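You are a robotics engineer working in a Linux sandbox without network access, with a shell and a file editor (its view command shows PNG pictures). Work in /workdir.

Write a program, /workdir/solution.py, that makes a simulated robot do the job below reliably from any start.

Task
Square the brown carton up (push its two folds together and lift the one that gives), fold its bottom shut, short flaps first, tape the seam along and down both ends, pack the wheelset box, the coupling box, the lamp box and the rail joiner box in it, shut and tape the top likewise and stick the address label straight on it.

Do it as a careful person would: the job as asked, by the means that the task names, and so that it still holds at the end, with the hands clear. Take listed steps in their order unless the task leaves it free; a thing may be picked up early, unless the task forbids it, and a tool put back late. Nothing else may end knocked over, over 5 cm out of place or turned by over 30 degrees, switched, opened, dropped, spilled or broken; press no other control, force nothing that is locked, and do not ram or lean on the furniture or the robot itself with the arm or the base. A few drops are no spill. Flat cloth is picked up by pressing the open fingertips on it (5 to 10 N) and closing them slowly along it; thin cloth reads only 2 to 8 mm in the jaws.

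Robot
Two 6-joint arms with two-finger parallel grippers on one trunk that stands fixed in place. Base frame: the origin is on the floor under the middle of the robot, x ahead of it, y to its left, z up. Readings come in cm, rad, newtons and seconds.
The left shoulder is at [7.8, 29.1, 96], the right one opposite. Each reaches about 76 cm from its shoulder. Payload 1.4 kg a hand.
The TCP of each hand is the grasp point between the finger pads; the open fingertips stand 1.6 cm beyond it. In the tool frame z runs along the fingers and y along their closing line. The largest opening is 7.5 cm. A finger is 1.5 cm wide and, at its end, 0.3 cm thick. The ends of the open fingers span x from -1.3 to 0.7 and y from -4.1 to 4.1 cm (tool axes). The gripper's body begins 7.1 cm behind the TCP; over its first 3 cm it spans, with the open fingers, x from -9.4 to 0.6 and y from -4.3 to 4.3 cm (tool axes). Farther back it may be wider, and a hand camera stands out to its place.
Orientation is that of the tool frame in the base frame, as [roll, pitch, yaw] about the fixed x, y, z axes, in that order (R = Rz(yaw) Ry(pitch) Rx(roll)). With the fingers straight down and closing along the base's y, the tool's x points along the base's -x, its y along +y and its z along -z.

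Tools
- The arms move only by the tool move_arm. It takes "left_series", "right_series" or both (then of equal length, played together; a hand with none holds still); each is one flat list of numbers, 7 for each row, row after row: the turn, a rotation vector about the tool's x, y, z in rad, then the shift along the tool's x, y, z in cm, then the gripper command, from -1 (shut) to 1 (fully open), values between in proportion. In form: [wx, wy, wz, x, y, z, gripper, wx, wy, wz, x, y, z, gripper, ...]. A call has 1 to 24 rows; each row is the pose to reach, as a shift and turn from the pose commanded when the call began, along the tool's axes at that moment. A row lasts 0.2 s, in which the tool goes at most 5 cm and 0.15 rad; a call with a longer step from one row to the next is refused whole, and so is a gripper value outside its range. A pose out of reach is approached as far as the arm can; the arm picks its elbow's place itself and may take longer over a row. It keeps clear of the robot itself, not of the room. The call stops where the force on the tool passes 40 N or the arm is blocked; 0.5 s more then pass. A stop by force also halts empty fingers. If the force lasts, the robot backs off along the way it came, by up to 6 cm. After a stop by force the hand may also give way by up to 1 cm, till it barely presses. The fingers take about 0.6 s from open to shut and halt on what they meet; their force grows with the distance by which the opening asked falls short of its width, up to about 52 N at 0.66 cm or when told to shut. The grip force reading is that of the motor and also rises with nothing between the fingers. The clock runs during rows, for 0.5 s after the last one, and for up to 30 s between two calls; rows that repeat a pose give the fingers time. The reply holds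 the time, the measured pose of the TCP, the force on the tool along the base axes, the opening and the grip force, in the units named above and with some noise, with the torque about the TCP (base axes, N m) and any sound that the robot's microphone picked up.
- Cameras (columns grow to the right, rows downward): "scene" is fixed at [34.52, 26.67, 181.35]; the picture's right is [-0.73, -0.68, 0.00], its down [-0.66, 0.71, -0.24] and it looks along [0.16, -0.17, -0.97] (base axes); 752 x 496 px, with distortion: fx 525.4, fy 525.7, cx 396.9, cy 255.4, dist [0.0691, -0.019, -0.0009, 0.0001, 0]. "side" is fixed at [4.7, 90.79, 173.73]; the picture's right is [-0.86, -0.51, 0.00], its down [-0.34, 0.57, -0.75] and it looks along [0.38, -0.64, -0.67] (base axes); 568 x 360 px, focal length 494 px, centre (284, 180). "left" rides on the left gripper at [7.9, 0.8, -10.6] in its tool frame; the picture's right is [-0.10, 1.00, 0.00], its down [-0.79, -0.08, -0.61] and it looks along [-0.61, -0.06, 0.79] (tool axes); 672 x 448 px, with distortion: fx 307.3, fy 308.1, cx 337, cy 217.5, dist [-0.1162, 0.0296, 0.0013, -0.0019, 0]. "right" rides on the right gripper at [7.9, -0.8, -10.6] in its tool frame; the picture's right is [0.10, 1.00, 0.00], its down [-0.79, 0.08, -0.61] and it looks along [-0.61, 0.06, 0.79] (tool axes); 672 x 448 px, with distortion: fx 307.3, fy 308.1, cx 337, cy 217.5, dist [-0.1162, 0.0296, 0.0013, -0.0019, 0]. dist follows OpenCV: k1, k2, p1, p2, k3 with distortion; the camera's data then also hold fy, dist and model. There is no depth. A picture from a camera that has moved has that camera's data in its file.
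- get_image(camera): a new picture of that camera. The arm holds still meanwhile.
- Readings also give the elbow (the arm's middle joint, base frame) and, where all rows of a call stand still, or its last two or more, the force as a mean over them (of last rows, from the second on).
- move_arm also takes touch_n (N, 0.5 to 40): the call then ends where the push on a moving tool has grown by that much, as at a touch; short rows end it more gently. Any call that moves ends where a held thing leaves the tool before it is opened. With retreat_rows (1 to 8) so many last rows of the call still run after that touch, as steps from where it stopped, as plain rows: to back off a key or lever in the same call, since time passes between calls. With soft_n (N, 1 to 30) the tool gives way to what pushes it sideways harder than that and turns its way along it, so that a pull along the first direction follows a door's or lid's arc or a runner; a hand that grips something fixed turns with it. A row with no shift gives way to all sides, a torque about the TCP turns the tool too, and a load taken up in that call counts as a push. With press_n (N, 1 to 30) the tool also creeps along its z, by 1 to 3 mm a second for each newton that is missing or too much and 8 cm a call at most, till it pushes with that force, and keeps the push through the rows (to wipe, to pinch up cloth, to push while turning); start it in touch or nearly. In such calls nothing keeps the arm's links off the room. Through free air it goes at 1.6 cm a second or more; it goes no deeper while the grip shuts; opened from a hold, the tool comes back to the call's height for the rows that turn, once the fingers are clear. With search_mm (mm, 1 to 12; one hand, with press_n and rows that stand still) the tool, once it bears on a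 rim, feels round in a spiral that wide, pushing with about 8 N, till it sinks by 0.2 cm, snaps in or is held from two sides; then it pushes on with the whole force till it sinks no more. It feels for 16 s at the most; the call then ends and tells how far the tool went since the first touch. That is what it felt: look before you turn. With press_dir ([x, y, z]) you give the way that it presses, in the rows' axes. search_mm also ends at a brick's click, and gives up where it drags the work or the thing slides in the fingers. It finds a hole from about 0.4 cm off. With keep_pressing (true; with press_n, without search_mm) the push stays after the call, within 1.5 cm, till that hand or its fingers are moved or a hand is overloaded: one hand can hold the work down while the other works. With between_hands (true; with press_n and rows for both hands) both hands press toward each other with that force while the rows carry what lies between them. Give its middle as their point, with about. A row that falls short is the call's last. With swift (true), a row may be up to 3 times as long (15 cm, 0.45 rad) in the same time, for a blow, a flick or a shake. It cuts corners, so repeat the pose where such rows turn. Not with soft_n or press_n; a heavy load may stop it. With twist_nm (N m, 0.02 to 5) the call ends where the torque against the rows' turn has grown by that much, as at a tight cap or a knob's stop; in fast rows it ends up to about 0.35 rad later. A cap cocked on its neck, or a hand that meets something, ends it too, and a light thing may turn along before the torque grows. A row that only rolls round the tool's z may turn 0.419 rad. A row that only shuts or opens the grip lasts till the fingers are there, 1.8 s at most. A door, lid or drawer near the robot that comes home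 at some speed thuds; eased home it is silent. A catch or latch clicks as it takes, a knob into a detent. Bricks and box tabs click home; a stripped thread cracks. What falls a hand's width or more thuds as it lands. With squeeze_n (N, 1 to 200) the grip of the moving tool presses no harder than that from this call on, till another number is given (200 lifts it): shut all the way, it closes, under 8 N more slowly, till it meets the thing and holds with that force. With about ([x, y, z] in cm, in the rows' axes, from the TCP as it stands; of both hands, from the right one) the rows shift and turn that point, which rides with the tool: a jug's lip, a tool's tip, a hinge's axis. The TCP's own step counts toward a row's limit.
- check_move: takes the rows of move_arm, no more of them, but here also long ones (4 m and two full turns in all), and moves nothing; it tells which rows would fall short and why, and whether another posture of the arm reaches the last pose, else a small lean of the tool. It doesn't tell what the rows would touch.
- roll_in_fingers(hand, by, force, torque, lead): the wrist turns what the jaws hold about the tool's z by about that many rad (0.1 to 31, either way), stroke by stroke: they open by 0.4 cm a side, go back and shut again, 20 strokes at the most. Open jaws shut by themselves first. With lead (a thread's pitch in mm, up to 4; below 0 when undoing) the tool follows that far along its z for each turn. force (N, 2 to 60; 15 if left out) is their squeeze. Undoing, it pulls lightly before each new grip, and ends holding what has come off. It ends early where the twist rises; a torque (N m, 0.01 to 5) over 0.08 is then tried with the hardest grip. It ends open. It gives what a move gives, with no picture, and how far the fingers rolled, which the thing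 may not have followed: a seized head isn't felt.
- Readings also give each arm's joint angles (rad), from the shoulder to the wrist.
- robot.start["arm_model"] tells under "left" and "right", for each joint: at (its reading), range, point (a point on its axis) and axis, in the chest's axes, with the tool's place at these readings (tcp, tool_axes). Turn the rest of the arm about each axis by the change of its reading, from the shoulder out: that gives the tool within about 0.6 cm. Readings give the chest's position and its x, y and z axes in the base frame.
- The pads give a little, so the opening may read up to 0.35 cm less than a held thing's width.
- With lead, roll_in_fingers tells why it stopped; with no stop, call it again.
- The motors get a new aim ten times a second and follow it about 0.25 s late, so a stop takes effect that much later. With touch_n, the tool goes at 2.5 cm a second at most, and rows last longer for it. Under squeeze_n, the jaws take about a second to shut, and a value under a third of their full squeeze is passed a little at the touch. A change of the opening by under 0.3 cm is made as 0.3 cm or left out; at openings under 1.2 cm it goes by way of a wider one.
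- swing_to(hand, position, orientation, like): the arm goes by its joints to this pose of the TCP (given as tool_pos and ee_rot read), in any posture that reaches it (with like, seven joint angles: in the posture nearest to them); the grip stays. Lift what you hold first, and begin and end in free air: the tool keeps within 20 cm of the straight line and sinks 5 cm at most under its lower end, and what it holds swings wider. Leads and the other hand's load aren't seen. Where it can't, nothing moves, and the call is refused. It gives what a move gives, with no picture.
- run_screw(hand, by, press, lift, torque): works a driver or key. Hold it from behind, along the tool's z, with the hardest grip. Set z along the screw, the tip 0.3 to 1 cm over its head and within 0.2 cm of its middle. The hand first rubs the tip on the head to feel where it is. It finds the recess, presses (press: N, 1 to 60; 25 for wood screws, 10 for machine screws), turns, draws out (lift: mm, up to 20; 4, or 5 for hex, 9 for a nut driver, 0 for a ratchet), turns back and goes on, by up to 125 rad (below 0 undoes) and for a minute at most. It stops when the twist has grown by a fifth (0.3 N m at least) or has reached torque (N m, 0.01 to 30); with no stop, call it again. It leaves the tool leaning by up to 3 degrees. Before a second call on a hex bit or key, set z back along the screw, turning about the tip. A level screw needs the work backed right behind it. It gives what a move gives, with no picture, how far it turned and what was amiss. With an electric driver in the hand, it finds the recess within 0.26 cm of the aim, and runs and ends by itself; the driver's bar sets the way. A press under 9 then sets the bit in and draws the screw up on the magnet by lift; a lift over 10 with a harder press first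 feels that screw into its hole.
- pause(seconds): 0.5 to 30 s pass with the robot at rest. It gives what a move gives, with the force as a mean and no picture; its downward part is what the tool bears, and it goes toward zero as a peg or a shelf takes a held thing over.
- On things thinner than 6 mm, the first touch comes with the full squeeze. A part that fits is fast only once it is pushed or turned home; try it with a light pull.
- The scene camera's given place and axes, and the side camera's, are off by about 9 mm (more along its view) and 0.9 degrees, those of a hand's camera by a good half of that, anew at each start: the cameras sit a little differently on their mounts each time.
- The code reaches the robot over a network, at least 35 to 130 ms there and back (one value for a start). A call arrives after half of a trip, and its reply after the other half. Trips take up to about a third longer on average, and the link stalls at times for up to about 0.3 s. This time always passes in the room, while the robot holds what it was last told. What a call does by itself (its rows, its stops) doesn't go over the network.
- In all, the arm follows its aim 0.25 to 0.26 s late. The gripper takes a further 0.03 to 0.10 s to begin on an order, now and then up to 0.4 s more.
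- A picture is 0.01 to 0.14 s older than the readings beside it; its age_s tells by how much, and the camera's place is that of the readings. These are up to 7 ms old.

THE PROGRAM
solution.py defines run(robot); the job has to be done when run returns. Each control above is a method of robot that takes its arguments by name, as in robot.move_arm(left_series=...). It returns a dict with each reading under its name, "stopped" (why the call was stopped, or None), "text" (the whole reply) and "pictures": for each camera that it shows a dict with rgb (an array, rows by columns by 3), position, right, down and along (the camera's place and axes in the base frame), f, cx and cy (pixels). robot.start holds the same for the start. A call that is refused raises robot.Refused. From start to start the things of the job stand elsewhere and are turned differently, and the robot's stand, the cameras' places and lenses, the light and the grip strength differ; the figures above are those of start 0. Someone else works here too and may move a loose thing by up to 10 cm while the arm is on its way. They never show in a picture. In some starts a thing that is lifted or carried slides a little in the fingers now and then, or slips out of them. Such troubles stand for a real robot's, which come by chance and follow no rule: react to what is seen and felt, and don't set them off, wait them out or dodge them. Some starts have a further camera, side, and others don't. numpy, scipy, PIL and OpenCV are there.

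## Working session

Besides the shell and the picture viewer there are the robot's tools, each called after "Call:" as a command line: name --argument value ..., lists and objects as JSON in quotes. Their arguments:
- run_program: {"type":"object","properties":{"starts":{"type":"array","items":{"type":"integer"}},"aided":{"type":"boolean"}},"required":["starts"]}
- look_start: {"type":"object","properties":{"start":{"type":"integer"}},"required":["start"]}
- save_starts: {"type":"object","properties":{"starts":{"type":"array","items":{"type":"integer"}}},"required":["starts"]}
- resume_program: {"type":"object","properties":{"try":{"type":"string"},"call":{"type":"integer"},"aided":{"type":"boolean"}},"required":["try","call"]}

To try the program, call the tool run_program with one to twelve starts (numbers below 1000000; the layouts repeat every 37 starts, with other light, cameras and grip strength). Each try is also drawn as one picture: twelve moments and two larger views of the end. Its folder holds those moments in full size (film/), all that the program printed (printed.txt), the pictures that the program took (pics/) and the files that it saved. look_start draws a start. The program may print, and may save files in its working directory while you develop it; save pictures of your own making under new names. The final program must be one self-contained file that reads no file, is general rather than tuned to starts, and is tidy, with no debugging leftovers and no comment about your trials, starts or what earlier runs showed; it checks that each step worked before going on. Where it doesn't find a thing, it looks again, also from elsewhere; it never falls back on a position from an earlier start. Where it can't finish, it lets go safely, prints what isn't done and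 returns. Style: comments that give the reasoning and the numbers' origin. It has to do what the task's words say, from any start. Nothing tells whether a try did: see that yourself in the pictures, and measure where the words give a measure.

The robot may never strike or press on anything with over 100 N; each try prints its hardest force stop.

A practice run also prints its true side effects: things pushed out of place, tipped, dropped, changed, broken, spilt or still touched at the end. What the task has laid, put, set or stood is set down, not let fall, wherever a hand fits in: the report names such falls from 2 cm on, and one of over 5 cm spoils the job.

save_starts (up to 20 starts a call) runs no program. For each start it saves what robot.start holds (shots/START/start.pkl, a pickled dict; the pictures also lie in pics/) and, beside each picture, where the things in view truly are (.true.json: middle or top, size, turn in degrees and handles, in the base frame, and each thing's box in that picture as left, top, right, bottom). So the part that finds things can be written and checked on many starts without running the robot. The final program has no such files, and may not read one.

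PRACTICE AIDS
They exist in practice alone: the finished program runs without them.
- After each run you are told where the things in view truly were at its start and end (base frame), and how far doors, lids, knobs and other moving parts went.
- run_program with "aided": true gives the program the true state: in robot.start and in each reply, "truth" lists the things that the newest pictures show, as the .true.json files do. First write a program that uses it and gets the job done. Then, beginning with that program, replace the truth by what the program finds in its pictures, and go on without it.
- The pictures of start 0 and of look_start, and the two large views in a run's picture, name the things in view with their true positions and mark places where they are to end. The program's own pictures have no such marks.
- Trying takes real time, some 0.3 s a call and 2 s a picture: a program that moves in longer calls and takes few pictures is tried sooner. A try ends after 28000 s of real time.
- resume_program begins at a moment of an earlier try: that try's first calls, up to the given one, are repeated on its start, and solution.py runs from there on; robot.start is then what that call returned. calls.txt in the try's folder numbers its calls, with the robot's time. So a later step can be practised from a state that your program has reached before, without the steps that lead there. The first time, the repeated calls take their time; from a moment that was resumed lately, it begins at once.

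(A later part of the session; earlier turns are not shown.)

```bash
            rig.go(right, *[corner(place, tilt, a, down=1) for a in (begin, begin + 10, begin + 20)], step=0.7)
            if length(rotvec(right.R.T @ right.goal.R)) > np.radians(10):
                raise Snag("the flap is jammed")
            rig.go(right, *[corner(place, tilt, a, down=1.2) for a in np.linspace(begin + 20, 70, 6)], step=0.8)
            if first:
                rig.go(left, over_gap(place, 6.5, WIDE), over_gap(place, OPEN + 2, WIDE))
            rig.go(right, corner(place, tilt, 80, down=1), step=0.8)
            rig.go(right, *[corner(place, tilt, a, down=down) for a, down in ((65, 0.7), (55, 0.3), (44, 0))], step=1.2)
            self.note_carton(self.carton._replace(**{name: 44}))
        finally:
            rig.grip(right, 2.5)
            rig.shift(right, place.R @ Y * -6)

    # -- Taping ---------------------------------------------------------------------------

    def tape(self):
        """One hand holds the gun, so the other can't both keep the two flaps down and stay
        out of its way. It keeps them down from the right while their left half is taped;
        then it only has to steady the carton for the whole strip."""
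        self.take_gun()
        if min(self.carton.near, self.carton.far) < 80:
            self.tack()
        self.lay_strip()
        self.lay_gun_down()
        self.see_carton("near", "far")

    def roller(self, y, z, lean, push=(0, 0)):
        """The roller at y and z in the seam's plane. Lean is how far the gun's handle is
        ahead of it; the push is along y and z."""
        place = self.carton.place
        return Goal(place.at(0, y, z), place.R @ rx(-lean) @ aim(0, 90), place.R @ vec(0, *push))

    def stroke(self, *stations, step=0.5):
        """Rolls through the stations; gives how often tape was heard coming off the roll."""
        before = self.rig.heard["rip"]
        self.rig.go(self.left, *[self.roller(*station) for station in stations], step=step)
        return self.rig.heard["rip"] - before

    def tack(self):
        rig, left, right = self.rig, self.left, self.right
        top = SHUT + ROLLER_RADIUS

        def astride(place, tilt, angle, force=0, up=0):
            # Each finger's lower corner stays on its flap 5.6 cm from the crease.
            R = place.R @ aim(90, tilt)
            x = MID_X - 5.6 * sin(angle) + CARD / 2 * cos(angle)
            z = LONG_HINGE + 5.6 * cos(angle) + CARD / 2 * sin(angle) + up
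            return Goal(place.at(0, -5, z) - 0.7 * R[:, 0], R, -force * Z, min(2 * x, WIDE))

        tilt = rig.choose(right, (56, 64), lambda tilt: [
            astride(self.carton.place, tilt, a, up=up) for a, up in ((40, 4), (90, 0))], without=("carton",))
        place = self.approach(lambda place: {right: astride(place, tilt, 40, up=4)})
        rig.go(right, *[astride(place, tilt, a, force) for a, force in (
            (40, 0), (50, 3), (60, 7), (70, 10), (80, 12), (90, 14))], step=0.6)
        self.note_carton(self.carton._replace(near=90, far=90, left=90, right=90))
        left.work_with(ROLLER)
        rig.travel({left: self.roller(3, top + 3.5, 38)})
        top -= rig.feel({left: self.roller(2.5, top, 38, (0, -8))}, before=1.2, stride=0.5)
        rips = self.stroke((9.6, top, 38, (1, -8))) + self.down_left_end(top)
        rig.shift(right, NOTHING, 4 * Z - place.R @ Y * 3, step=1)
        if rips < 3:
            raise Snag("the tape didn't take")

    def down_left_end(self, top):
        """Lifts off at the left edge (rolling over it, the roller would drop), starts again
        right under it, rolls 4 cm down and leans the blade onto the wall to cut."""
        wall, high = END + ROLLER_RADIUS, top - 1.9
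        self.stroke((10.4, top + 0.5, 45), (wall + 1.5, top + 0.4, 55), (wall + 1.8, high, 58), step=0.8)
        wall += self.rig.feel({self.left: self.roller(wall, high, 58, (-6, 0))}, before=0.8) * -1
        rips = self.stroke((wall, high - 4.2, 58, (-6, -1)))
        cuts = self.rig.heard["snap"]
        for lean in (33, 22):
            if self.rig.heard["snap"] == cuts:
                self.stroke((wall + 0.2, high - 4.2, lean, (-4, 0)))
        self.stroke((wall + 4, high - 3, 30), (wall + 8, top + 4, 20), step=2)
        if self.rig.heard["snap"] == cuts:
            raise Snag("the tape wasn't cut")
        return rips

    def lay_strip(self):
        rig, left, right = self.rig, self.left, self.right
        top, wall = SHUT + ROLLER_RADIUS, -END - ROLLER_RADIUS

        def steady(place, azimuth, up=0, force=0):
            return Goal(place.at(5, -6, SHUT + 0.65 + up), place.R @ aim(azimuth, 75, -10), -force * Z, 0)

        azimuth = rig.choose(right, (117, 112, 107), lambda azimuth: [
            steady(self.carton.place, azimuth, up) for up in (0, 3)], without=("carton",))
        self.see_carton(clear=False)
        place = self.approach(lambda place: {right: steady(place, azimuth, 3)})
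        rig.feel({right: steady(place, azimuth, force=13)})
        left.work_with(ROLLER)
        rig.travel({left: self.roller(wall - 2.5, top + 3, 0)})
        self.stroke((wall - 2.5, 0, 0), step=1.5)
        wall += rig.feel({left: self.roller(wall, 0, 0, (6, 0))}, before=1.2, beyond=2.5, stride=0.6)
        right_end = self.stroke((wall, 4.2, 0, (6, 0)))
        # Still pushing, the roller climbs over the edge and springs onto the top.
        self.stroke((wall + 0.7, 5, 0, (4, 0)), (wall + 0.7, 5.8, 0, (4, 0)), (wall + 2.3, top + 0.2, 0, (2, 0)))
        seam = self.stroke((wall + 3.1, top, 3, (1, -4)), (wall + 4.1, top, 8, (1, -8)), (-4, top, 15, (1, -8)),
                           (2, top, 25, (1, -8)))
        top = place.local(left.p)[2]
        seam += self.stroke((6, top, 30, (1, -8)), (9.6, top, 38, (1, -8)))
        left_end = self.down_left_end(top)
        rig.shift(right, NOTHING, 4 * Z, step=1)
        self.tape_heard = right_end, seam, left_end
        # The roll is heard about every 1.5 cm of tape that sticks.
        if min(right_end, left_end) < 1 or seam < 8:
            raise Snag("the tape didn't take everywhere")

    # -- Packing --------------------------------------------------------------------------

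    def pack(self, name):
        """Only the right arm reaches the board, and only the left one down into the carton:
        the box is handed over by way of the bench. The boxes go side by side on the floor,
        since a pile would be in the short flaps' way."""
        end, row = ((1, 1), (1, -1), (-1, -1), (-1, 1))[list(BOXES).index(name)]
        self.hand_over(name, end)
        self.put_in(name, end, row)

    def from_above(self, name, place, end, lean, up=0, row=0):
        """The left hand on a box that lies along the x of place. Only leaning, with its
        camera raised toward the carton's end, does the hand fit between the flaps."""
        long, wide, high = BOXES[name][1]
        return Goal(place.at(end * min(1.4, long / 2 - 1.6), 0, high - 0.8) + up * Z,
                    place.R @ rx(-row) @ ry(-end * lean) @ aim(0, 0, 90 + 90 * end), gap=wide + 2.6)

    def grasp_box(self, hand, name, goal):
        wide = BOXES[name][1][1]
        self.rig.go(hand, goal, step=1.2)
        self.rig.grip(hand, 0, squeeze_n=18)
        if abs(hand.width - wide) > 0.6:
            self.rig.grip(hand, goal.gap)
            self.rig.shift(hand, 6 * Z)
            raise Snag(f"the fingers missed the {name}")
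        box = self.places[name]
        del self.rig.obstacles[name]
        hand.cargo = [(*(box.at(x, 0, 1.6) - goal.p) @ goal.R, 2) for x in (-2, 0, 2)]

    def set_box_down(self, hand, name, goal, play):
        self.rig.feel({hand: goal._replace(push=-2 * Z, gap=0)}, before=0.8, stride=0.4)
        hand.cargo = ()
        self.rig.grip(hand, BOXES[name][1][1] + play)

    def hand_over(self, name, end):
        rig, left, right = self.rig, self.left, self.right
        long, wide, high = BOXES[name][1]

        def from_behind(place, style, up=0):
            tilt, skew, x = style
            return Goal(place.at(x, 0, high - 1.3) + up * Z, aim(place.yaw + skew, tilt), gap=WIDE if skew else wide + 2.8)

        def style_for(place):
            styles = [(tilt, skew, x) for skew in (0, 15, -15, 28) for x in (0, 1.3 - long / 2)
                      for tilt in (20, 28, 35, 42, 48)]
            return rig.choose(right, styles, lambda style: [from_behind(place, style, up) for up in (0, 4.5)],
                              without=(name, "board"))

        box = self.reach_for(name, lambda place: {right: from_behind(place, style_for(place), 4.5)}, "right")
        style = style_for(box)
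        self.grasp_box(right, name, from_behind(box, style))
        rig.shift(right, 4.5 * Z)
        style = style[0], 0, style[2]   # the fingers have turned it their way
        spots = [(Place(vec(self.front + x, max(self.board_edge + 5.5, y), BENCH), yaw), lean)
                 for lean in (25, 18, 10, 0) for y in (3, 0, -3) for x in (5, 7) for yaw in (40, 25, 55, 70)]
        spot, self.lean = rig.choose(left, spots, lambda s: [
            self.from_above(name, s[0], end, s[1], up) for up in (0, 4.5)])
        rig.travel({right: from_behind(spot, style, 3.5)._replace(gap=0)})
        self.set_box_down(right, name, from_behind(spot, style), 2)
        rig.shift(right, 4.5 * Z)
        self.note(name, spot)
        self.rest(right)
        if not self.spot(self.look(), name, [spot], 3, 15):
            self.search(name)

    def put_in(self, name, end, row):
        rig, hand = self.rig, self.left
        box = self.reach_for(name, lambda place: {hand: self.from_above(name, place, end, self.lean, 4.5)}, "left")
        self.grasp_box(hand, name, self.from_above(name, box, end, self.lean))
        rig.shift(hand, 4.5 * Z)
        offset = min(1.4, BOXES[name][1][0] / 2 - 1.6)

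        def way_in(place):
            # High up the wrist has to lean forward; the tips go out to their row once
            # the hand's body is between the walls.
            return [self.from_above(name, Place(place.at(x, end * (6.2 - offset), 2 * CARD - SHUT), place.yaw + 90),
                                    end, 25, up, -side)._replace(gap=None)
                    for x, up, side in ((2, 18, 12), (1.5, 12, 7), (row, 7, 3 * row), (2.8 * row, 3.5, 7 * row),
                                        (2.8 * row, 0, 7 * row))]

        *way, floor = way_in(self.approach(lambda place: {hand: way_in(place)[0]}))
        rig.go(hand, *way[1:], step=1.2)
        self.set_box_down(hand, name, floor, 1.2)
        rig.go(hand, *way[::-1], step=2)
        self.see_carton()

    # -- The label ------------------------------------------------------------------------

    def stick_label(self):
        """The right hand draws the label off its feeder and holds it over the near flap. It
        would stay on that hand's finger, so the left one presses it on before it is let go."""
        rig, left, right = self.rig, self.left, self.right
        held = 1.6 - LABEL[0] / 2   # the fingertips reach 1.6 cm over its end

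        def at_end(label, tilt, back=0, up=0, gap=None):
            return Goal(label.at(held - back, 0, up), aim(label.yaw, tilt, -90), gap=gap)

        tilt = rig.choose(right, (78, 72, 66, 60), lambda tilt: [
            at_end(self.places["label"], tilt, back, gap=3) for back in (0, 4)], without=("label",))
        label = self.reach_for("label", lambda label: {right: at_end(label, tilt, 4, gap=3)}, "scene")
        rig.go(right, at_end(label, tilt), step=1)
        rig.grip(right, 0, squeeze_n=200)
        rig.go(right, at_end(label, tilt, 3.5, 0.5), at_end(label, tilt, 4, 7), step=0.8)
        right.cargo = [(x, -z * 0.3, z, 1) for x in (-3.5, 3.5) for z in (0, 5, 9.5)]

        def target(place):
            return Place(place.at(-2.9, 0, SHUT), place.yaw + 90)

        goal = target(self.approach(lambda place: {right: at_end(target(place), 76, up=5)}))
        rig.go(right, at_end(goal, 76, up=1), step=0.8)
        pose = self.carton.place.R @ aim(-20, 25)

        def dab(along, across, force=0, up=0):
            return Goal(goal.at(along, across, up + 0.3), pose, -force * Z, 0)

        rig.travel({left: dab(4, 0, up=3)})
        rig.feel({left: dab(4, 0, 8)})
        bare = self.left.goal.p[2] - dab(0, 0).p[2]
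        rig.grip(right, 1)
        right.cargo = ()
        rig.go(right, at_end(goal, 76, 4, 0.9), at_end(goal, 76, 9, 4), step=0.6)
        rig.shift(left, NOTHING, 2 * Z)
        self.rest(right)
        for along in (4.4, 2.2, 0, -2.2, -4.4):
            rig.go(left, *[dab(along, across, force, bare + up) for across in (0, -2.5, 2.5)
                           for force, up in ((0, 1.5), (0, 0), (8, 0), (0, 0), (0, 1.5))], step=1)
        rig.shift(left, 4 * Z)
        self.rest()


def run(robot):
    job = Job(robot)
    for name, step in job.steps():
        step()
E
cd /workdir; cat > dev.py <<'E'
"""Development harness: checkpoints, truth comparison, optional truth override."""
import os, pickle, time, traceback, numpy as np
import core
from core import *
np.set_printoptions(precision=1,suppress=True,linewidth=200)
class Tap:
    "counts calls, keeps the newest truth"
    def __init__(s,robot): s.r=robot; s.start=robot.start; s.n=0; s.T={}; s.fresh={}; s.t=robot.start.get('t',0); s.last=robot.start; s.take(robot.start)
    def take(s,r):
        t=r.get('truth')
        if t is not None:
            things={x['name'].replace('brown carton ',''):x for x in (t.get('things',[]) if isinstance(t,dict) else t)}
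            s.T.update(things); s.fresh=things
        if 'left_tool_pos' in r: s.last=r; s.t=r['t']
    def __getattr__(s,k):
        f=getattr(s.r,k)
        if k=='Refused': return f
        def call(**kw):
            r=f(**kw); s.n+=1; s.take(r)
            if k=='get_image': s.pic=r['pictures'][kw['camera']]
            else:
                odd=[l[:110] for l in r['text'].split('\n') if not l.startswith(('t:','left_','right_','chest','heard: rip','heard: snap','stops so far')) and 'joints allow' not in l and l.strip()]
                if odd: print('   !!',s.n,odd)
            return r
        return call
def true_carton(T,like):
    "Carton from the listed parts, in the attitude of `like`"
    ang=lambda n:T[n]['now'] if n in T else None
    th=next((T[n]['now'] for n in('left wall','right wall') if n in T),None)
    if th is None: th=180-T['back wall']['now'] if 'back wall' in T else 90
    u,v,w=Y,Z,X; d=-u*cos(th)+v*sin(th); P=[];W=[]
    mids={'front':-d*MID_X,'back':d*MID_X,'left':u*MID_Y,'right':-u*MID_Y}
    for k,m in mids.items():
        n='brown carton' if k=='front' else k+' wall'
        if n in T: P.append(m); W.append(T[n]['centre'])
        for e,sg in(('bottom',-1),('top',1)):
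            n=f'{k} {e} flap'
            if n in T: P.append(m+w*sg*(4.6 if k in('front','back') else 4.25)); W.append(T[n]['pivot'])
    if len(P)<3: return None
    P,W=np.array(P),np.array(W,float); R=Rotation.align_vectors(W-W.mean(0),P-P.mean(0))[0].as_matrix(); c=W.mean(0)-R@P.mean(0)
    yaw=bearing(R@u)-90; Q=rz(yaw); own=Q@ry(-90) if like.lying else Q
    e='top' if like.foot_shut else 'bottom'; sg=1 if e=='top' else -1
    tilt=np.degrees(np.arccos(np.clip((R@w*sg)@own[:,2],-1,1))); bk=(R@v)@own[:,0]>0
    f=lambda k,old:T.get(f'{k} {e} flap',{'now':old})['now']
    return Carton(Place(c,yaw),like.lying,like.foot_shut,(th-90)*(1 if bk else -1),f('front' if bk else 'back',like.near),f('back' if bk else 'front',like.far),f('left',like.left),f('right',like.right)),tilt
def brief(c): return '%s %.0f s%.0f n%.0f f%.0f l%.0f r%.0f'%(c.place.p,c.place.yaw,*c[3:])
TRUE={'board':'spares board','label':'address label','gun':'red tape gun','flat carton':'brown carton'}
class Dev(Job):
    override=True; verbose=True
    def look(s,camera='scene'):
        v=super().look(camera); r=s.robot
        pickle.dump(dict(n=r.n,camera=camera,picture=r.pic,truth=r.fresh,covers=v.covers,err=s.scene_error,carton=s.carton,places=dict(s.places),stage=getattr(s,'stage',''),by=traceback.extract_stack()[-2].name,
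                         hands={h.name:(h.tip,h.R,h.width) for h in s.rig.hands}),open('look_%03d.pkl'%r.n,'wb'))
        return v
    def note(s,name,place):
        super().note(name,place); t=s.robot.fresh.get(TRUE.get(name,name))
        if t and s.verbose and traceback.extract_stack()[-2].name=='spot':
            p=t['handles'][0] if name=='gun' else t['centre']; print('   ',name,place.p[:2],round(place.yaw),'err',(place.p-p)[:2])
    def see_carton(s,*unknown,clear=True):
        like=s.carton
        try: super().see_carton(*unknown,clear=clear)
        except Snag as e:
            if not s.override: raise
            print('   VISION',e)
        t=true_carton(s.robot.fresh,like)
        if t:
            print('   ',s.robot.n,'true',brief(t[0]),'tilt %.0f'%t[1],'| err',(s.carton.place.p-t[0].place.p)[:2],'%.0f'%(s.carton.place.yaw-t[0].place.yaw),*['%s%+.0f'%(k[0],getattr(s.carton,k)-getattr(t[0],k)) for k in unknown])
            if s.override:
                if t[1]>12: raise Snag('wrong attitude')
                if s.carton.place.differs(t[0].grounded().place,.8,3): s.note_carton(s.carton._replace(place=t[0].place))
                s.note_carton(s.carton._replace(**{k:getattr(t[0],k) for k in unknown}))
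def key(r): return np.r_[r['t']*.2,r['left_tool_pos'],r['right_tool_pos']]
def go(robot,cls=Dev,until=None,first=None):
    tap=Tap(robot); job=cls(tap); k0=0; t0=time.time()
    if robot.start['t']>0:
        f=min(os.listdir('/workdir/ck'),key=lambda f:length(vec(*map(float,f[:-4].split('_')))-key(robot.start))-1e-10*(os.path.getmtime('/workdir/ck/'+f)-1.79e9))
        k0,tap.n,d=pickle.load(open('/workdir/ck/'+f,'rb')); d['robot']=d['rig'].robot=tap; job.__dict__.update(d)
    for k,(name,step) in enumerate(job.steps()):
        if k<k0: continue
        if k==until: break
        if k>k0:
            job.rig.pause(.5); job.rig.robot=None; d={a:b for a,b in job.__dict__.items() if a!='robot'}
            pickle.dump((k,tap.n,d),open('/workdir/ck/'+'_'.join('%.2f'%x for x in key(tap.last))+'.pkl','wb')); job.rig.robot=tap
        print(f'[{k}] call {tap.n} t{tap.t:.0f} {name}'); job.stage=name
        try: job.attempt(step) if hasattr(job,'attempt') else step()
        except Exception as e:
            print('FAILED at call',tap.n,repr(e),[f'{f.name}:{f.lineno}' for f in traceback.extract_tb(e.__traceback__)[1:]])
            if hasattr(job,'give_up'): job.give_up()
            job.look(); job.look('left'); job.look('right')
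            t=job.carton and true_carton(tap.T,job.carton)
            if t: print('true',brief(t[0]),t[1])
            break
    print('end call',tap.n,'t',tap.t,'real %.0f s'%(time.time()-t0))
E
mkdir -p ck; cat > solution.py <<'E'
import sys; sys.path.insert(0,'/workdir')
import dev
def run(robot): dev.go(robot)
E
cat > fake.py <<'E'
"""Dry run: ideal arms, truth for sight, no contacts. Finds reach and route troubles."""
import sys, time, core, util, traceback
from core import *
np.set_printoptions(precision=1,suppress=True,linewidth=200)
class Fake:
    def __init__(s,st): s.start=st; s.r=dict(st); s.n=0; s.rows=0; s.worst=(9,)
    def pause(s,seconds): return s.r
    def move_arm(s,**kw):
        s.n+=1; r=s.r; r['text']='heard: rip, rip, rip, rip, rip, snap'; r['stopped']=None
        for h,side in(('left',1),('right',-1)):
            if h+'_series' not in kw: continue
            rows=np.reshape(kw[h+'_series'],(-1,7)); p0=vec(*r[h+'_tool_pos']); R0=Rotation.from_euler('xyz',r[h+'_ee_rot']).as_matrix(); s.rows+=len(rows)
            assert length(np.diff(rows[:,3:6],axis=0,prepend=0)).max()<5
            for w in rows:
                p,R=p0+R0@w[3:6],R0@turn(w[:3]); q,m=inverse(side,p+1.6*R[:,2],R)
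                k=np.minimum(q-LOWEST,HIGHEST-q)
                s.worst=min(s.worst,(round(float(m),2),h[0],'D' if k.min()>m+1e-6 else 'J%d'%(k.argmin()+1),[f.name for f in traceback.extract_stack() if f.name not in('send','move','go','move_arm','<module>','shift')][-1]))
            r[h+'_tool_pos']=p; r[h+'_ee_rot']=Rotation.from_matrix(R).as_euler('xyz'); r[h+'_gripper_width']=3.75*(w[6]+1)
        return r
class Dry(Job):
    def look(s,camera='scene'): return View(s.robot.start['pictures']['scene'])
    def calibrate(s):
        for x, inward, azimuth, tilt in ((50, 7, 60, 72), (45, 10, 25, 65)):
            s.rig.travel({hand: Goal(vec(x, 15 + hand.side * inward, 93),aim(20 - hand.side * (azimuth + 10), tilt, 90 * hand.side), gap=0) for hand in s.rig.hands})
    def spot(s,view,name,guesses,reach,swing):
        if name in s.places: return True
        shape=THINGS[name][0]; s.note(name,max((view.find(shape,g,reach,swing) for g in guesses),key=lambda f:f[1])[0]); return True
    def search(s,name): s.rest()
    def reach_for(s,name,goals_of,camera): s.rig.travel(goals_of(s.places[name])); s.what=name; return s.places[name]
    def see_carton(s,*a,clear=True):
        if clear: s.rest()
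    def approach(s,goals_of): s.rig.travel(goals_of(s.carton.place)); s.what='flap'; return s.carton.place
def feel(s,goals,**k): s.move({h:[g] for h,g in goals.items()}); return 0
Rig.feel=feel; g0=Rig.grip; c0=Rig.choose
def grip(s,hand,gap,**k):
    g0(s,hand,gap,**k)
    if gap==0: hand.width=BOXES[job.what][1][1] if job.what in BOXES else 2.2
def choose(s,hand,styles,goals_of,without=()):
    st=c0(s,hand,styles,goals_of,without); e=s.ease(hand,goals_of(st),without)
    if e<.5: notes.append('%s:%s ease %.1f'%(traceback.extract_stack()[-2].name,hand.name[0],e))
    return st
Rig.grip=grip; Rig.choose=choose
core.Hand.command_for=lambda s,goal:(goal.p-goal.R@s.point,goal.R)
for n in map(int,sys.argv[1:]):
    r=Fake(util.load(n)); job=Dry(r); t0=time.time(); notes=[]
    for k,(name,step) in enumerate(job.steps()):
        r.worst=(9,)
        try: step()
        except Snag as e: notes.append(f'FAIL {name}: {e} {[f.name+str(f.lineno) for f in traceback.extract_tb(e.__traceback__)[1:4]]}'); break
        if r.worst[0]<.03: notes.append(f'[{k}]{r.worst}')
    print(n,'calls',r.n,'rows',r.rows,'%.0fs'%(time.time()-t0),*notes,flush=True)
E
python3 build.py; python3 fake.py 31
```

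```text
31 calls 140 rows 1504 10s FAIL pack the wheelset box: the left hand can't reach [ 49.  30. 101.] ['pack1525', 'put_in1597', 'approach32']/workdir/core.py:500: UserWarning: Gimbal lock detected. Setting third angle to zero since it is not possible to uniquely determine all angles.
  self.send({hand: rows})
/workdir/core.py:445: UserWarning: Gimbal lock detected. Setting third angle to zero since it is not possible to uniquely determine all angles.
  return self.send({hand: rows[1:] for hand, rows in goals.items()}, **options)
```

```bash
cd /workdir && ls && wc -l src/*.py dev.py fake.py
```

```text
__pycache__
aik.py
build.py
ck
core.py
crop.py
dev.py
fake.py
fitk.py
geo.py
kin.py
last.sh
lib.py
model.pkl
mont.py
pics
plan.py
reach1.py
reach2.py
reach3.py
reach4.py
reach5.py
runs
s1.py
s2.py
s3.py
s4.py
s5.py
s6.py
shots
solution.py
src
start0
states
steps.py
t1.py
t_static.py
tab.py
tab2.py
tab3.py
tab4.py
tops.py
util.py
v
vis.py
  141 src/a_base.py
  157 src/b_arm.py
  247 src/c_rig.py
  341 src/d_vision.py
  764 src/e_job.py
   93 dev.py
   51 fake.py
 1794 total
```

```bash
cd /workdir && cat src/a_base.py src/b_arm.py
```

```text
"""Makes up the brown carton, packs the four boxes in it, tapes it and labels it.

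Lengths are in cm, forces in N and angles in degrees unless they are joint angles (rad).
"""
import re
from collections import Counter, namedtuple
from functools import partial

import cv2
import numpy as np
from scipy.spatial.transform import Rotation

X, Y, Z = np.eye(3)
LEVEL = np.eye(3)

# ---------------------------------------------------------------------------------------
# The things of the job, as measured on the bench
# ---------------------------------------------------------------------------------------

BENCH = 80.0                  # height of the bench top

# The carton's own axes: x across it, y along the seam, z toward the open end.
HALF_X, HALF_Y = 7.25, 10.5   # half the inside; the walls' creases lie on their inner faces
CARD = 0.35                   # thickness of the card
MID_X, MID_Y = HALF_X + CARD / 2, HALF_Y + CARD / 2   # the flaps hinge in the card's middle
END = HALF_Y + CARD           # from the middle to the outside of an end wall
LONG_HINGE = 4.6              # from the middle of the walls to the long flaps' creases
SHORT_HINGE = 4.25            # the short flaps' creases lie one card lower
FLAP = 7.25                   # from crease to free edge
SHUT = LONG_HINGE + CARD / 2  # from the middle to the outside of a shut end
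OPEN = LONG_HINGE + FLAP      # from the middle to the edges of an open end

BOXES = {                     # in the order of packing: colour, then length, width, height
    "wheelset box": ("blue", (7.0, 4.0, 3.4)),
    "coupling box": ("red", (6.2, 4.2, 2.4)),
    "lamp box": ("green", (7.2, 3.6, 2.8)),
    "rail joiner box": ("yellow", (5.2, 3.6, 2.6)),
}
BOARD = (42.0, 19.0, 1.4)     # carries the boxes and the label feeder
LABEL = (11.4, 7.6)
LABEL_Z = 88.9                # it lies on top of its feeder...
OVERHANG = 2.4                # ...and one end stands out by this much


class Snag(Exception):
    """A step did not go as it should."""


# ---------------------------------------------------------------------------------------
# Small geometry
# ---------------------------------------------------------------------------------------

def vec(*values):
    return np.array(values, float)


def turn(rotvec):
    return Rotation.from_rotvec(rotvec).as_matrix()


def rotvec(R):
    return Rotation.from_matrix(R).as_rotvec()


def rx(angle):
    return turn(X * np.radians(angle))


def ry(angle):
    return turn(Y * np.radians(angle))


def rz(angle):
    return turn(Z * np.radians(angle))


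def sin(angle):
    return np.sin(np.radians(angle))


def cos(angle):
    return np.cos(np.radians(angle))


def length(v):
    return np.linalg.norm(v, axis=-1)


def bearing(v):
    return np.degrees(np.arctan2(v[1], v[0]))


def fold_angle(angle, period=360):
    """The same direction, within half a period of zero."""
    return (angle + period / 2) % period - period / 2


def blend(R0, R1, share):
    return R0 @ turn(rotvec(R0.T @ R1) * np.clip(share, 0, 1))


def aim(azimuth, tilt, roll=0):
    """Fingers tilted from straight down toward an azimuth. Unrolled, the camera is below."""
    return rz(azimuth) @ ry(-tilt) @ rz(roll) @ np.diag([-1.0, 1.0, -1.0])


class Place(namedtuple("Place", "p yaw")):
    """Where a thing stands and how it is turned about the vertical."""

    @property
    def R(self):
        return rz(self.yaw)

    def at(self, x, y, z):
        return self.p + self.R @ vec(x, y, z)

    def local(self, point):
        return (point - self.p) @ self.R

    def differs(self, other, distance, angle):
        return length(self.p - other.p) > distance or abs(self.yaw - other.yaw) > angle


Block = namedtuple("Block", "p R half")   # a cuboid: middle, axes, half its size


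def block(place, middle, size):
    return Block(place.at(*middle), place.R, vec(*size) / 2)


def in_blocks(points, blocks):
    """The points in the axes of each block, as (..., block, 3), and the blocks' half sizes."""
    middles, axes, halves = (np.array(part) for part in zip(*blocks))
    return np.einsum("...bi,bij->...bj", points[..., None, :] - middles, axes), halves


def distances(points, blocks):
    """From each point to each block; below zero inside."""
    local, halves = in_blocks(points, blocks)
    beyond = np.abs(local) - halves
    return length(np.maximum(beyond, 0)) + np.minimum(beyond.max(-1), 0)


# ---------------------------------------------------------------------------------------
# The arm: joints, give, bulk and routes. A hand's pose is that of its fingertips.
# ---------------------------------------------------------------------------------------

TIP = 1.6   # from the TCP to the fingertips

# From robot.start["arm_model"]: a turret, three joints in its plane, a sideways joint, a roll.
TURRET = vec(6, 30, 96)
SHOULDER_OFFSET, UPPER_ARM, ELBOW_OFFSET, FOREARM, WRIST_LINK = 2.0, 26.4, 6.0, 24.5, 7.4
WRIST_TO_TIP = vec(4.4, 0, 16.63 + TIP)
LOWEST = vec(-2.583, -1.536, 0.035, -1.536, 0.035, -2.059)
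HIGHEST = vec(3.019, 2.059, 3.054, 1.536, 3.107, 2.059)
# N cm per rad, from how far each joint reads off its command under a known push.
STIFFNESS = vec(25000, 25000, 25000, 1150, 1150, 1100)
# About how many cm the hand moves for a rad of each joint.
LEVERS = vec(45, 45, 35, 24, 18, 10)
LINK_RADIUS = 4.2


def forward(side, joints):
    """Fingertips, tool axes and points along the forearm and wrist; side is +1 for left."""
    q = np.moveaxis(np.asarray(joints, float), -1, 0)[..., None]
    out = X * np.cos(q[0]) - Y * np.sin(q[0])
    sideways = X * np.sin(q[0]) + Y * np.cos(q[0])

    def link(from_upright):
        return out * np.sin(from_upright) + Z * np.cos(from_upright)

    forearm, last = q[1] + q[2], q[1] + q[2] + q[3]
    elbow = (TURRET * (1, side, 1) + SHOULDER_OFFSET * out + UPPER_ARM * link(q[1])
             + ELBOW_OFFSET * link(forearm - np.pi / 2))
    bend = elbow + FOREARM * link(forearm)
    wrist = bend + WRIST_LINK * link(last)
    z = link(last) * np.sin(q[4]) - sideways * np.cos(q[4])
    unrolled = link(last + np.pi / 2)
    x = unrolled * np.cos(q[5]) - np.cross(z, unrolled) * np.sin(q[5])
    R = np.stack([x, np.cross(z, x), z], -1)
    # The last two points stand for the motor that sticks out on the back of the wrist.
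    links = [elbow + (bend - elbow) * share for share in (0, 0.25, 0.5, 0.75, 1)]
    links += [wrist, wrist - 5.5 * unrolled, (bend + wrist) / 2 - 5 * unrolled]
    return wrist + R @ WRIST_TO_TIP, R, np.stack(links, -2)


def inverse(side, tip, R):
    """Joint angles for a pose, and how many rad of room are left (below zero: out of reach)."""
    x, z = R[..., 0], R[..., 2]
    wrist = tip - R @ WRIST_TO_TIP - TURRET * (1, side, 1)
    azimuth = np.arctan2(wrist[..., 1], wrist[..., 0])
    c, s = np.cos(azimuth), np.sin(azimuth)
    last = np.arctan2(z[..., 0] * c + z[..., 1] * s, z[..., 2])
    sideways = np.arccos(np.clip(z[..., 0] * s - z[..., 1] * c, -1, 1))
    out = np.hypot(wrist[..., 0], wrist[..., 1]) - SHOULDER_OFFSET - WRIST_LINK * np.sin(last)
    up = wrist[..., 2] - WRIST_LINK * np.cos(last)
    span, lower = np.hypot(out, up), np.hypot(ELBOW_OFFSET, FOREARM)
    bend = np.arccos(np.clip((span**2 - UPPER_ARM**2 - lower**2) / (2 * UPPER_ARM * lower), -1, 1))
    shoulder = np.arctan2(out, up) - np.arctan2(lower * np.sin(bend), UPPER_ARM + lower * np.cos(bend))
    elbow = bend + np.arctan2(ELBOW_OFFSET, FOREARM)
    unrolled = np.stack([np.cos(last) * c, np.cos(last) * s, -np.sin(last)], -1)
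    roll = np.arctan2((np.cross(x, unrolled) * z).sum(-1), (x * unrolled).sum(-1))
    pitch = fold_angle(last - shoulder - elbow, 2 * np.pi)
    joints = np.stack([-azimuth, shoulder, elbow, pitch, sideways, roll], -1)
    room = np.minimum(joints - LOWEST, HIGHEST - joints).min(-1)
    # The arm is stretched at 51.6 cm; the last centimetre is of no use.
    return joints, np.minimum(room, (50.5 - span) * 0.08)


def brace(side, tip, R, loads):
    """The pose to command so that the soft joints, bent by the loads, leave the hand at the
    given one. A load is a point in the tool's axes and the force that acts on it."""
    joints, room = inverse(side, tip, R)
    if room < -0.08 or not any(force.any() for _, force in loads):
        return tip, R
    tips, axes, _ = forward(side, np.vstack([joints, joints + 1e-4 * np.eye(6)]))
    work = sum((tips + axes @ point) @ force for point, force in loads)
    return forward(side, joints - (work[1:] - work[0]) / 1e-4 / STIFFNESS)[:2]


def hand_points(gap):
    """Points on the outside of a hand that is open by gap, in its axes."""
    points = []
    for back in (0, 1.5, 3, 5, 7, 8.6):
        # A finger is a plate: one edge straight, one slanted, thicker toward its root.
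        thick, slanted = 0.3 + 0.22 * back, -1.3 - 0.94 * back
        for x, y in ((0.7, thick), ((0.7 + slanted) / 2, thick), (slanted, 0.3 * thick)):
            points += [(x, gap / 2 + y, -back), (x, -gap / 2 - y, -back)]
    points += [(x, y, z) for x in (0.6, -4.4, -9.4) for y in (-4.3, 0, 4.3) for z in (-8.7, -11.7)]
    points += [(x, y, z) for x in (7, 10.5) for y in (-2.3, 2.3) for z in (-11.3, -15)]   # camera
    points += [(3, 0, -13), (5, 0, -13)]                                                  # its stalk
    points += [(-4.4 + 3.3 * cos(a), 3.3 * sin(a), z) for a in range(0, 360, 60)          # motor
               for z in (-15, -19, -22)]
    return np.array(points)


def bulk(side, joints, gap, cargo=()):
    """The arm as balls: their middles and radii. Cargo is rows of x, y, z, radius."""
    tip, R, links = forward(side, joints)
    balls = np.vstack([np.pad(hand_points(gap), ((0, 0), (0, 1))), np.reshape(cargo, (-1, 4))])
    middles = tip[..., None, :] + np.einsum("...ij,kj->...ki", R, balls[:, :3])
    return (np.concatenate([middles, links], -2),
            np.append(balls[:, 3], [LINK_RADIUS] * links.shape[-2]))


def find_route(start, goal, shape, blocks, other):
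    """Joint postures from start to goal that keep shape(joints) clear of the blocks and of
    the other arm's balls, or None. Two trees of free moves grow till they meet."""
    def clearances(joints):
        middles, radii = shape(joints)
        to_blocks = (distances(middles, blocks) - radii[:, None]).min(1)
        to_arm = (length(middles[:, :, None] - other[0]) - radii[:, None] - other[1]).min((1, 2))
        return np.column_stack([to_blocks, to_arm - 1.5]), middles

    end_gaps, end_middles = clearances(np.array([start, goal]))

    def walk(a, b):
        """The free part of the move from a to b, and whether that is all of it."""
        count = int(np.abs((b - a) * LEVERS).sum() / 2) + 1
        joints = a + (b - a) * np.arange(1, count + 1)[:, None] / count
        gaps, middles = clearances(joints)
        # 2.5 cm cover the arm's cut corners. Near an end that is closer to something, the
        # need starts from what that end has and grows with the distance from it.
        away = length(middles[:, None] - end_middles).max(-1)
        free = (gaps >= np.minimum(2.5, (end_gaps - 0.25 + 0.2 * away[..., None]).min(1))).all(1)
        return joints[:count if free.all() else free.argmin()], free.all()

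    def grow(tree, target):
        branch = min(tree, key=lambda b: np.abs((b[-1] - target) * LEVERS).sum())
        joints, arrived = walk(branch[-1], target)
        if len(joints):
            branch = branch + [joints[-1]]
            tree.append(branch)
        return branch, arrived

    if walk(start, goal)[1]:
        return [start, goal]
    chance = np.random.default_rng(0)
    # Stay in front of the trunk, with the elbow up.
    low = np.maximum(LOWEST + 0.06, (-1.3, -0.8, 0, -2, 0, -3))
    high = np.minimum(HIGHEST - 0.06, (1.3, 1.5, 2.6, 2, 4, 3))
    trees = [[start]], [[goal]]
    for attempt in range(1200):
        mine, theirs = trees[attempt % 2], trees[1 - attempt % 2]
        stride = chance.normal(size=6) * chance.choice([3, 8]) / LEVERS
        near, _ = grow(mine, np.clip(mine[chance.integers(len(mine))][-1] + stride, low, high))
        far, met = grow(theirs, near[-1])
        if met:
            break
    else:
        return None
    route = (near + far[-2::-1])[::-1 if attempt % 2 else 1]
    for _ in range(40):   # cut the detours
        i, j = sorted(chance.integers(len(route) - 1, size=2))
        a, b = (route[k] + (route[k + 1] - route[k]) * chance.random() for k in (i, j))
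        if i < j and walk(a, b)[1]:
            route = route[:i + 1] + [a, b] + route[j + 1:]
    return route
```

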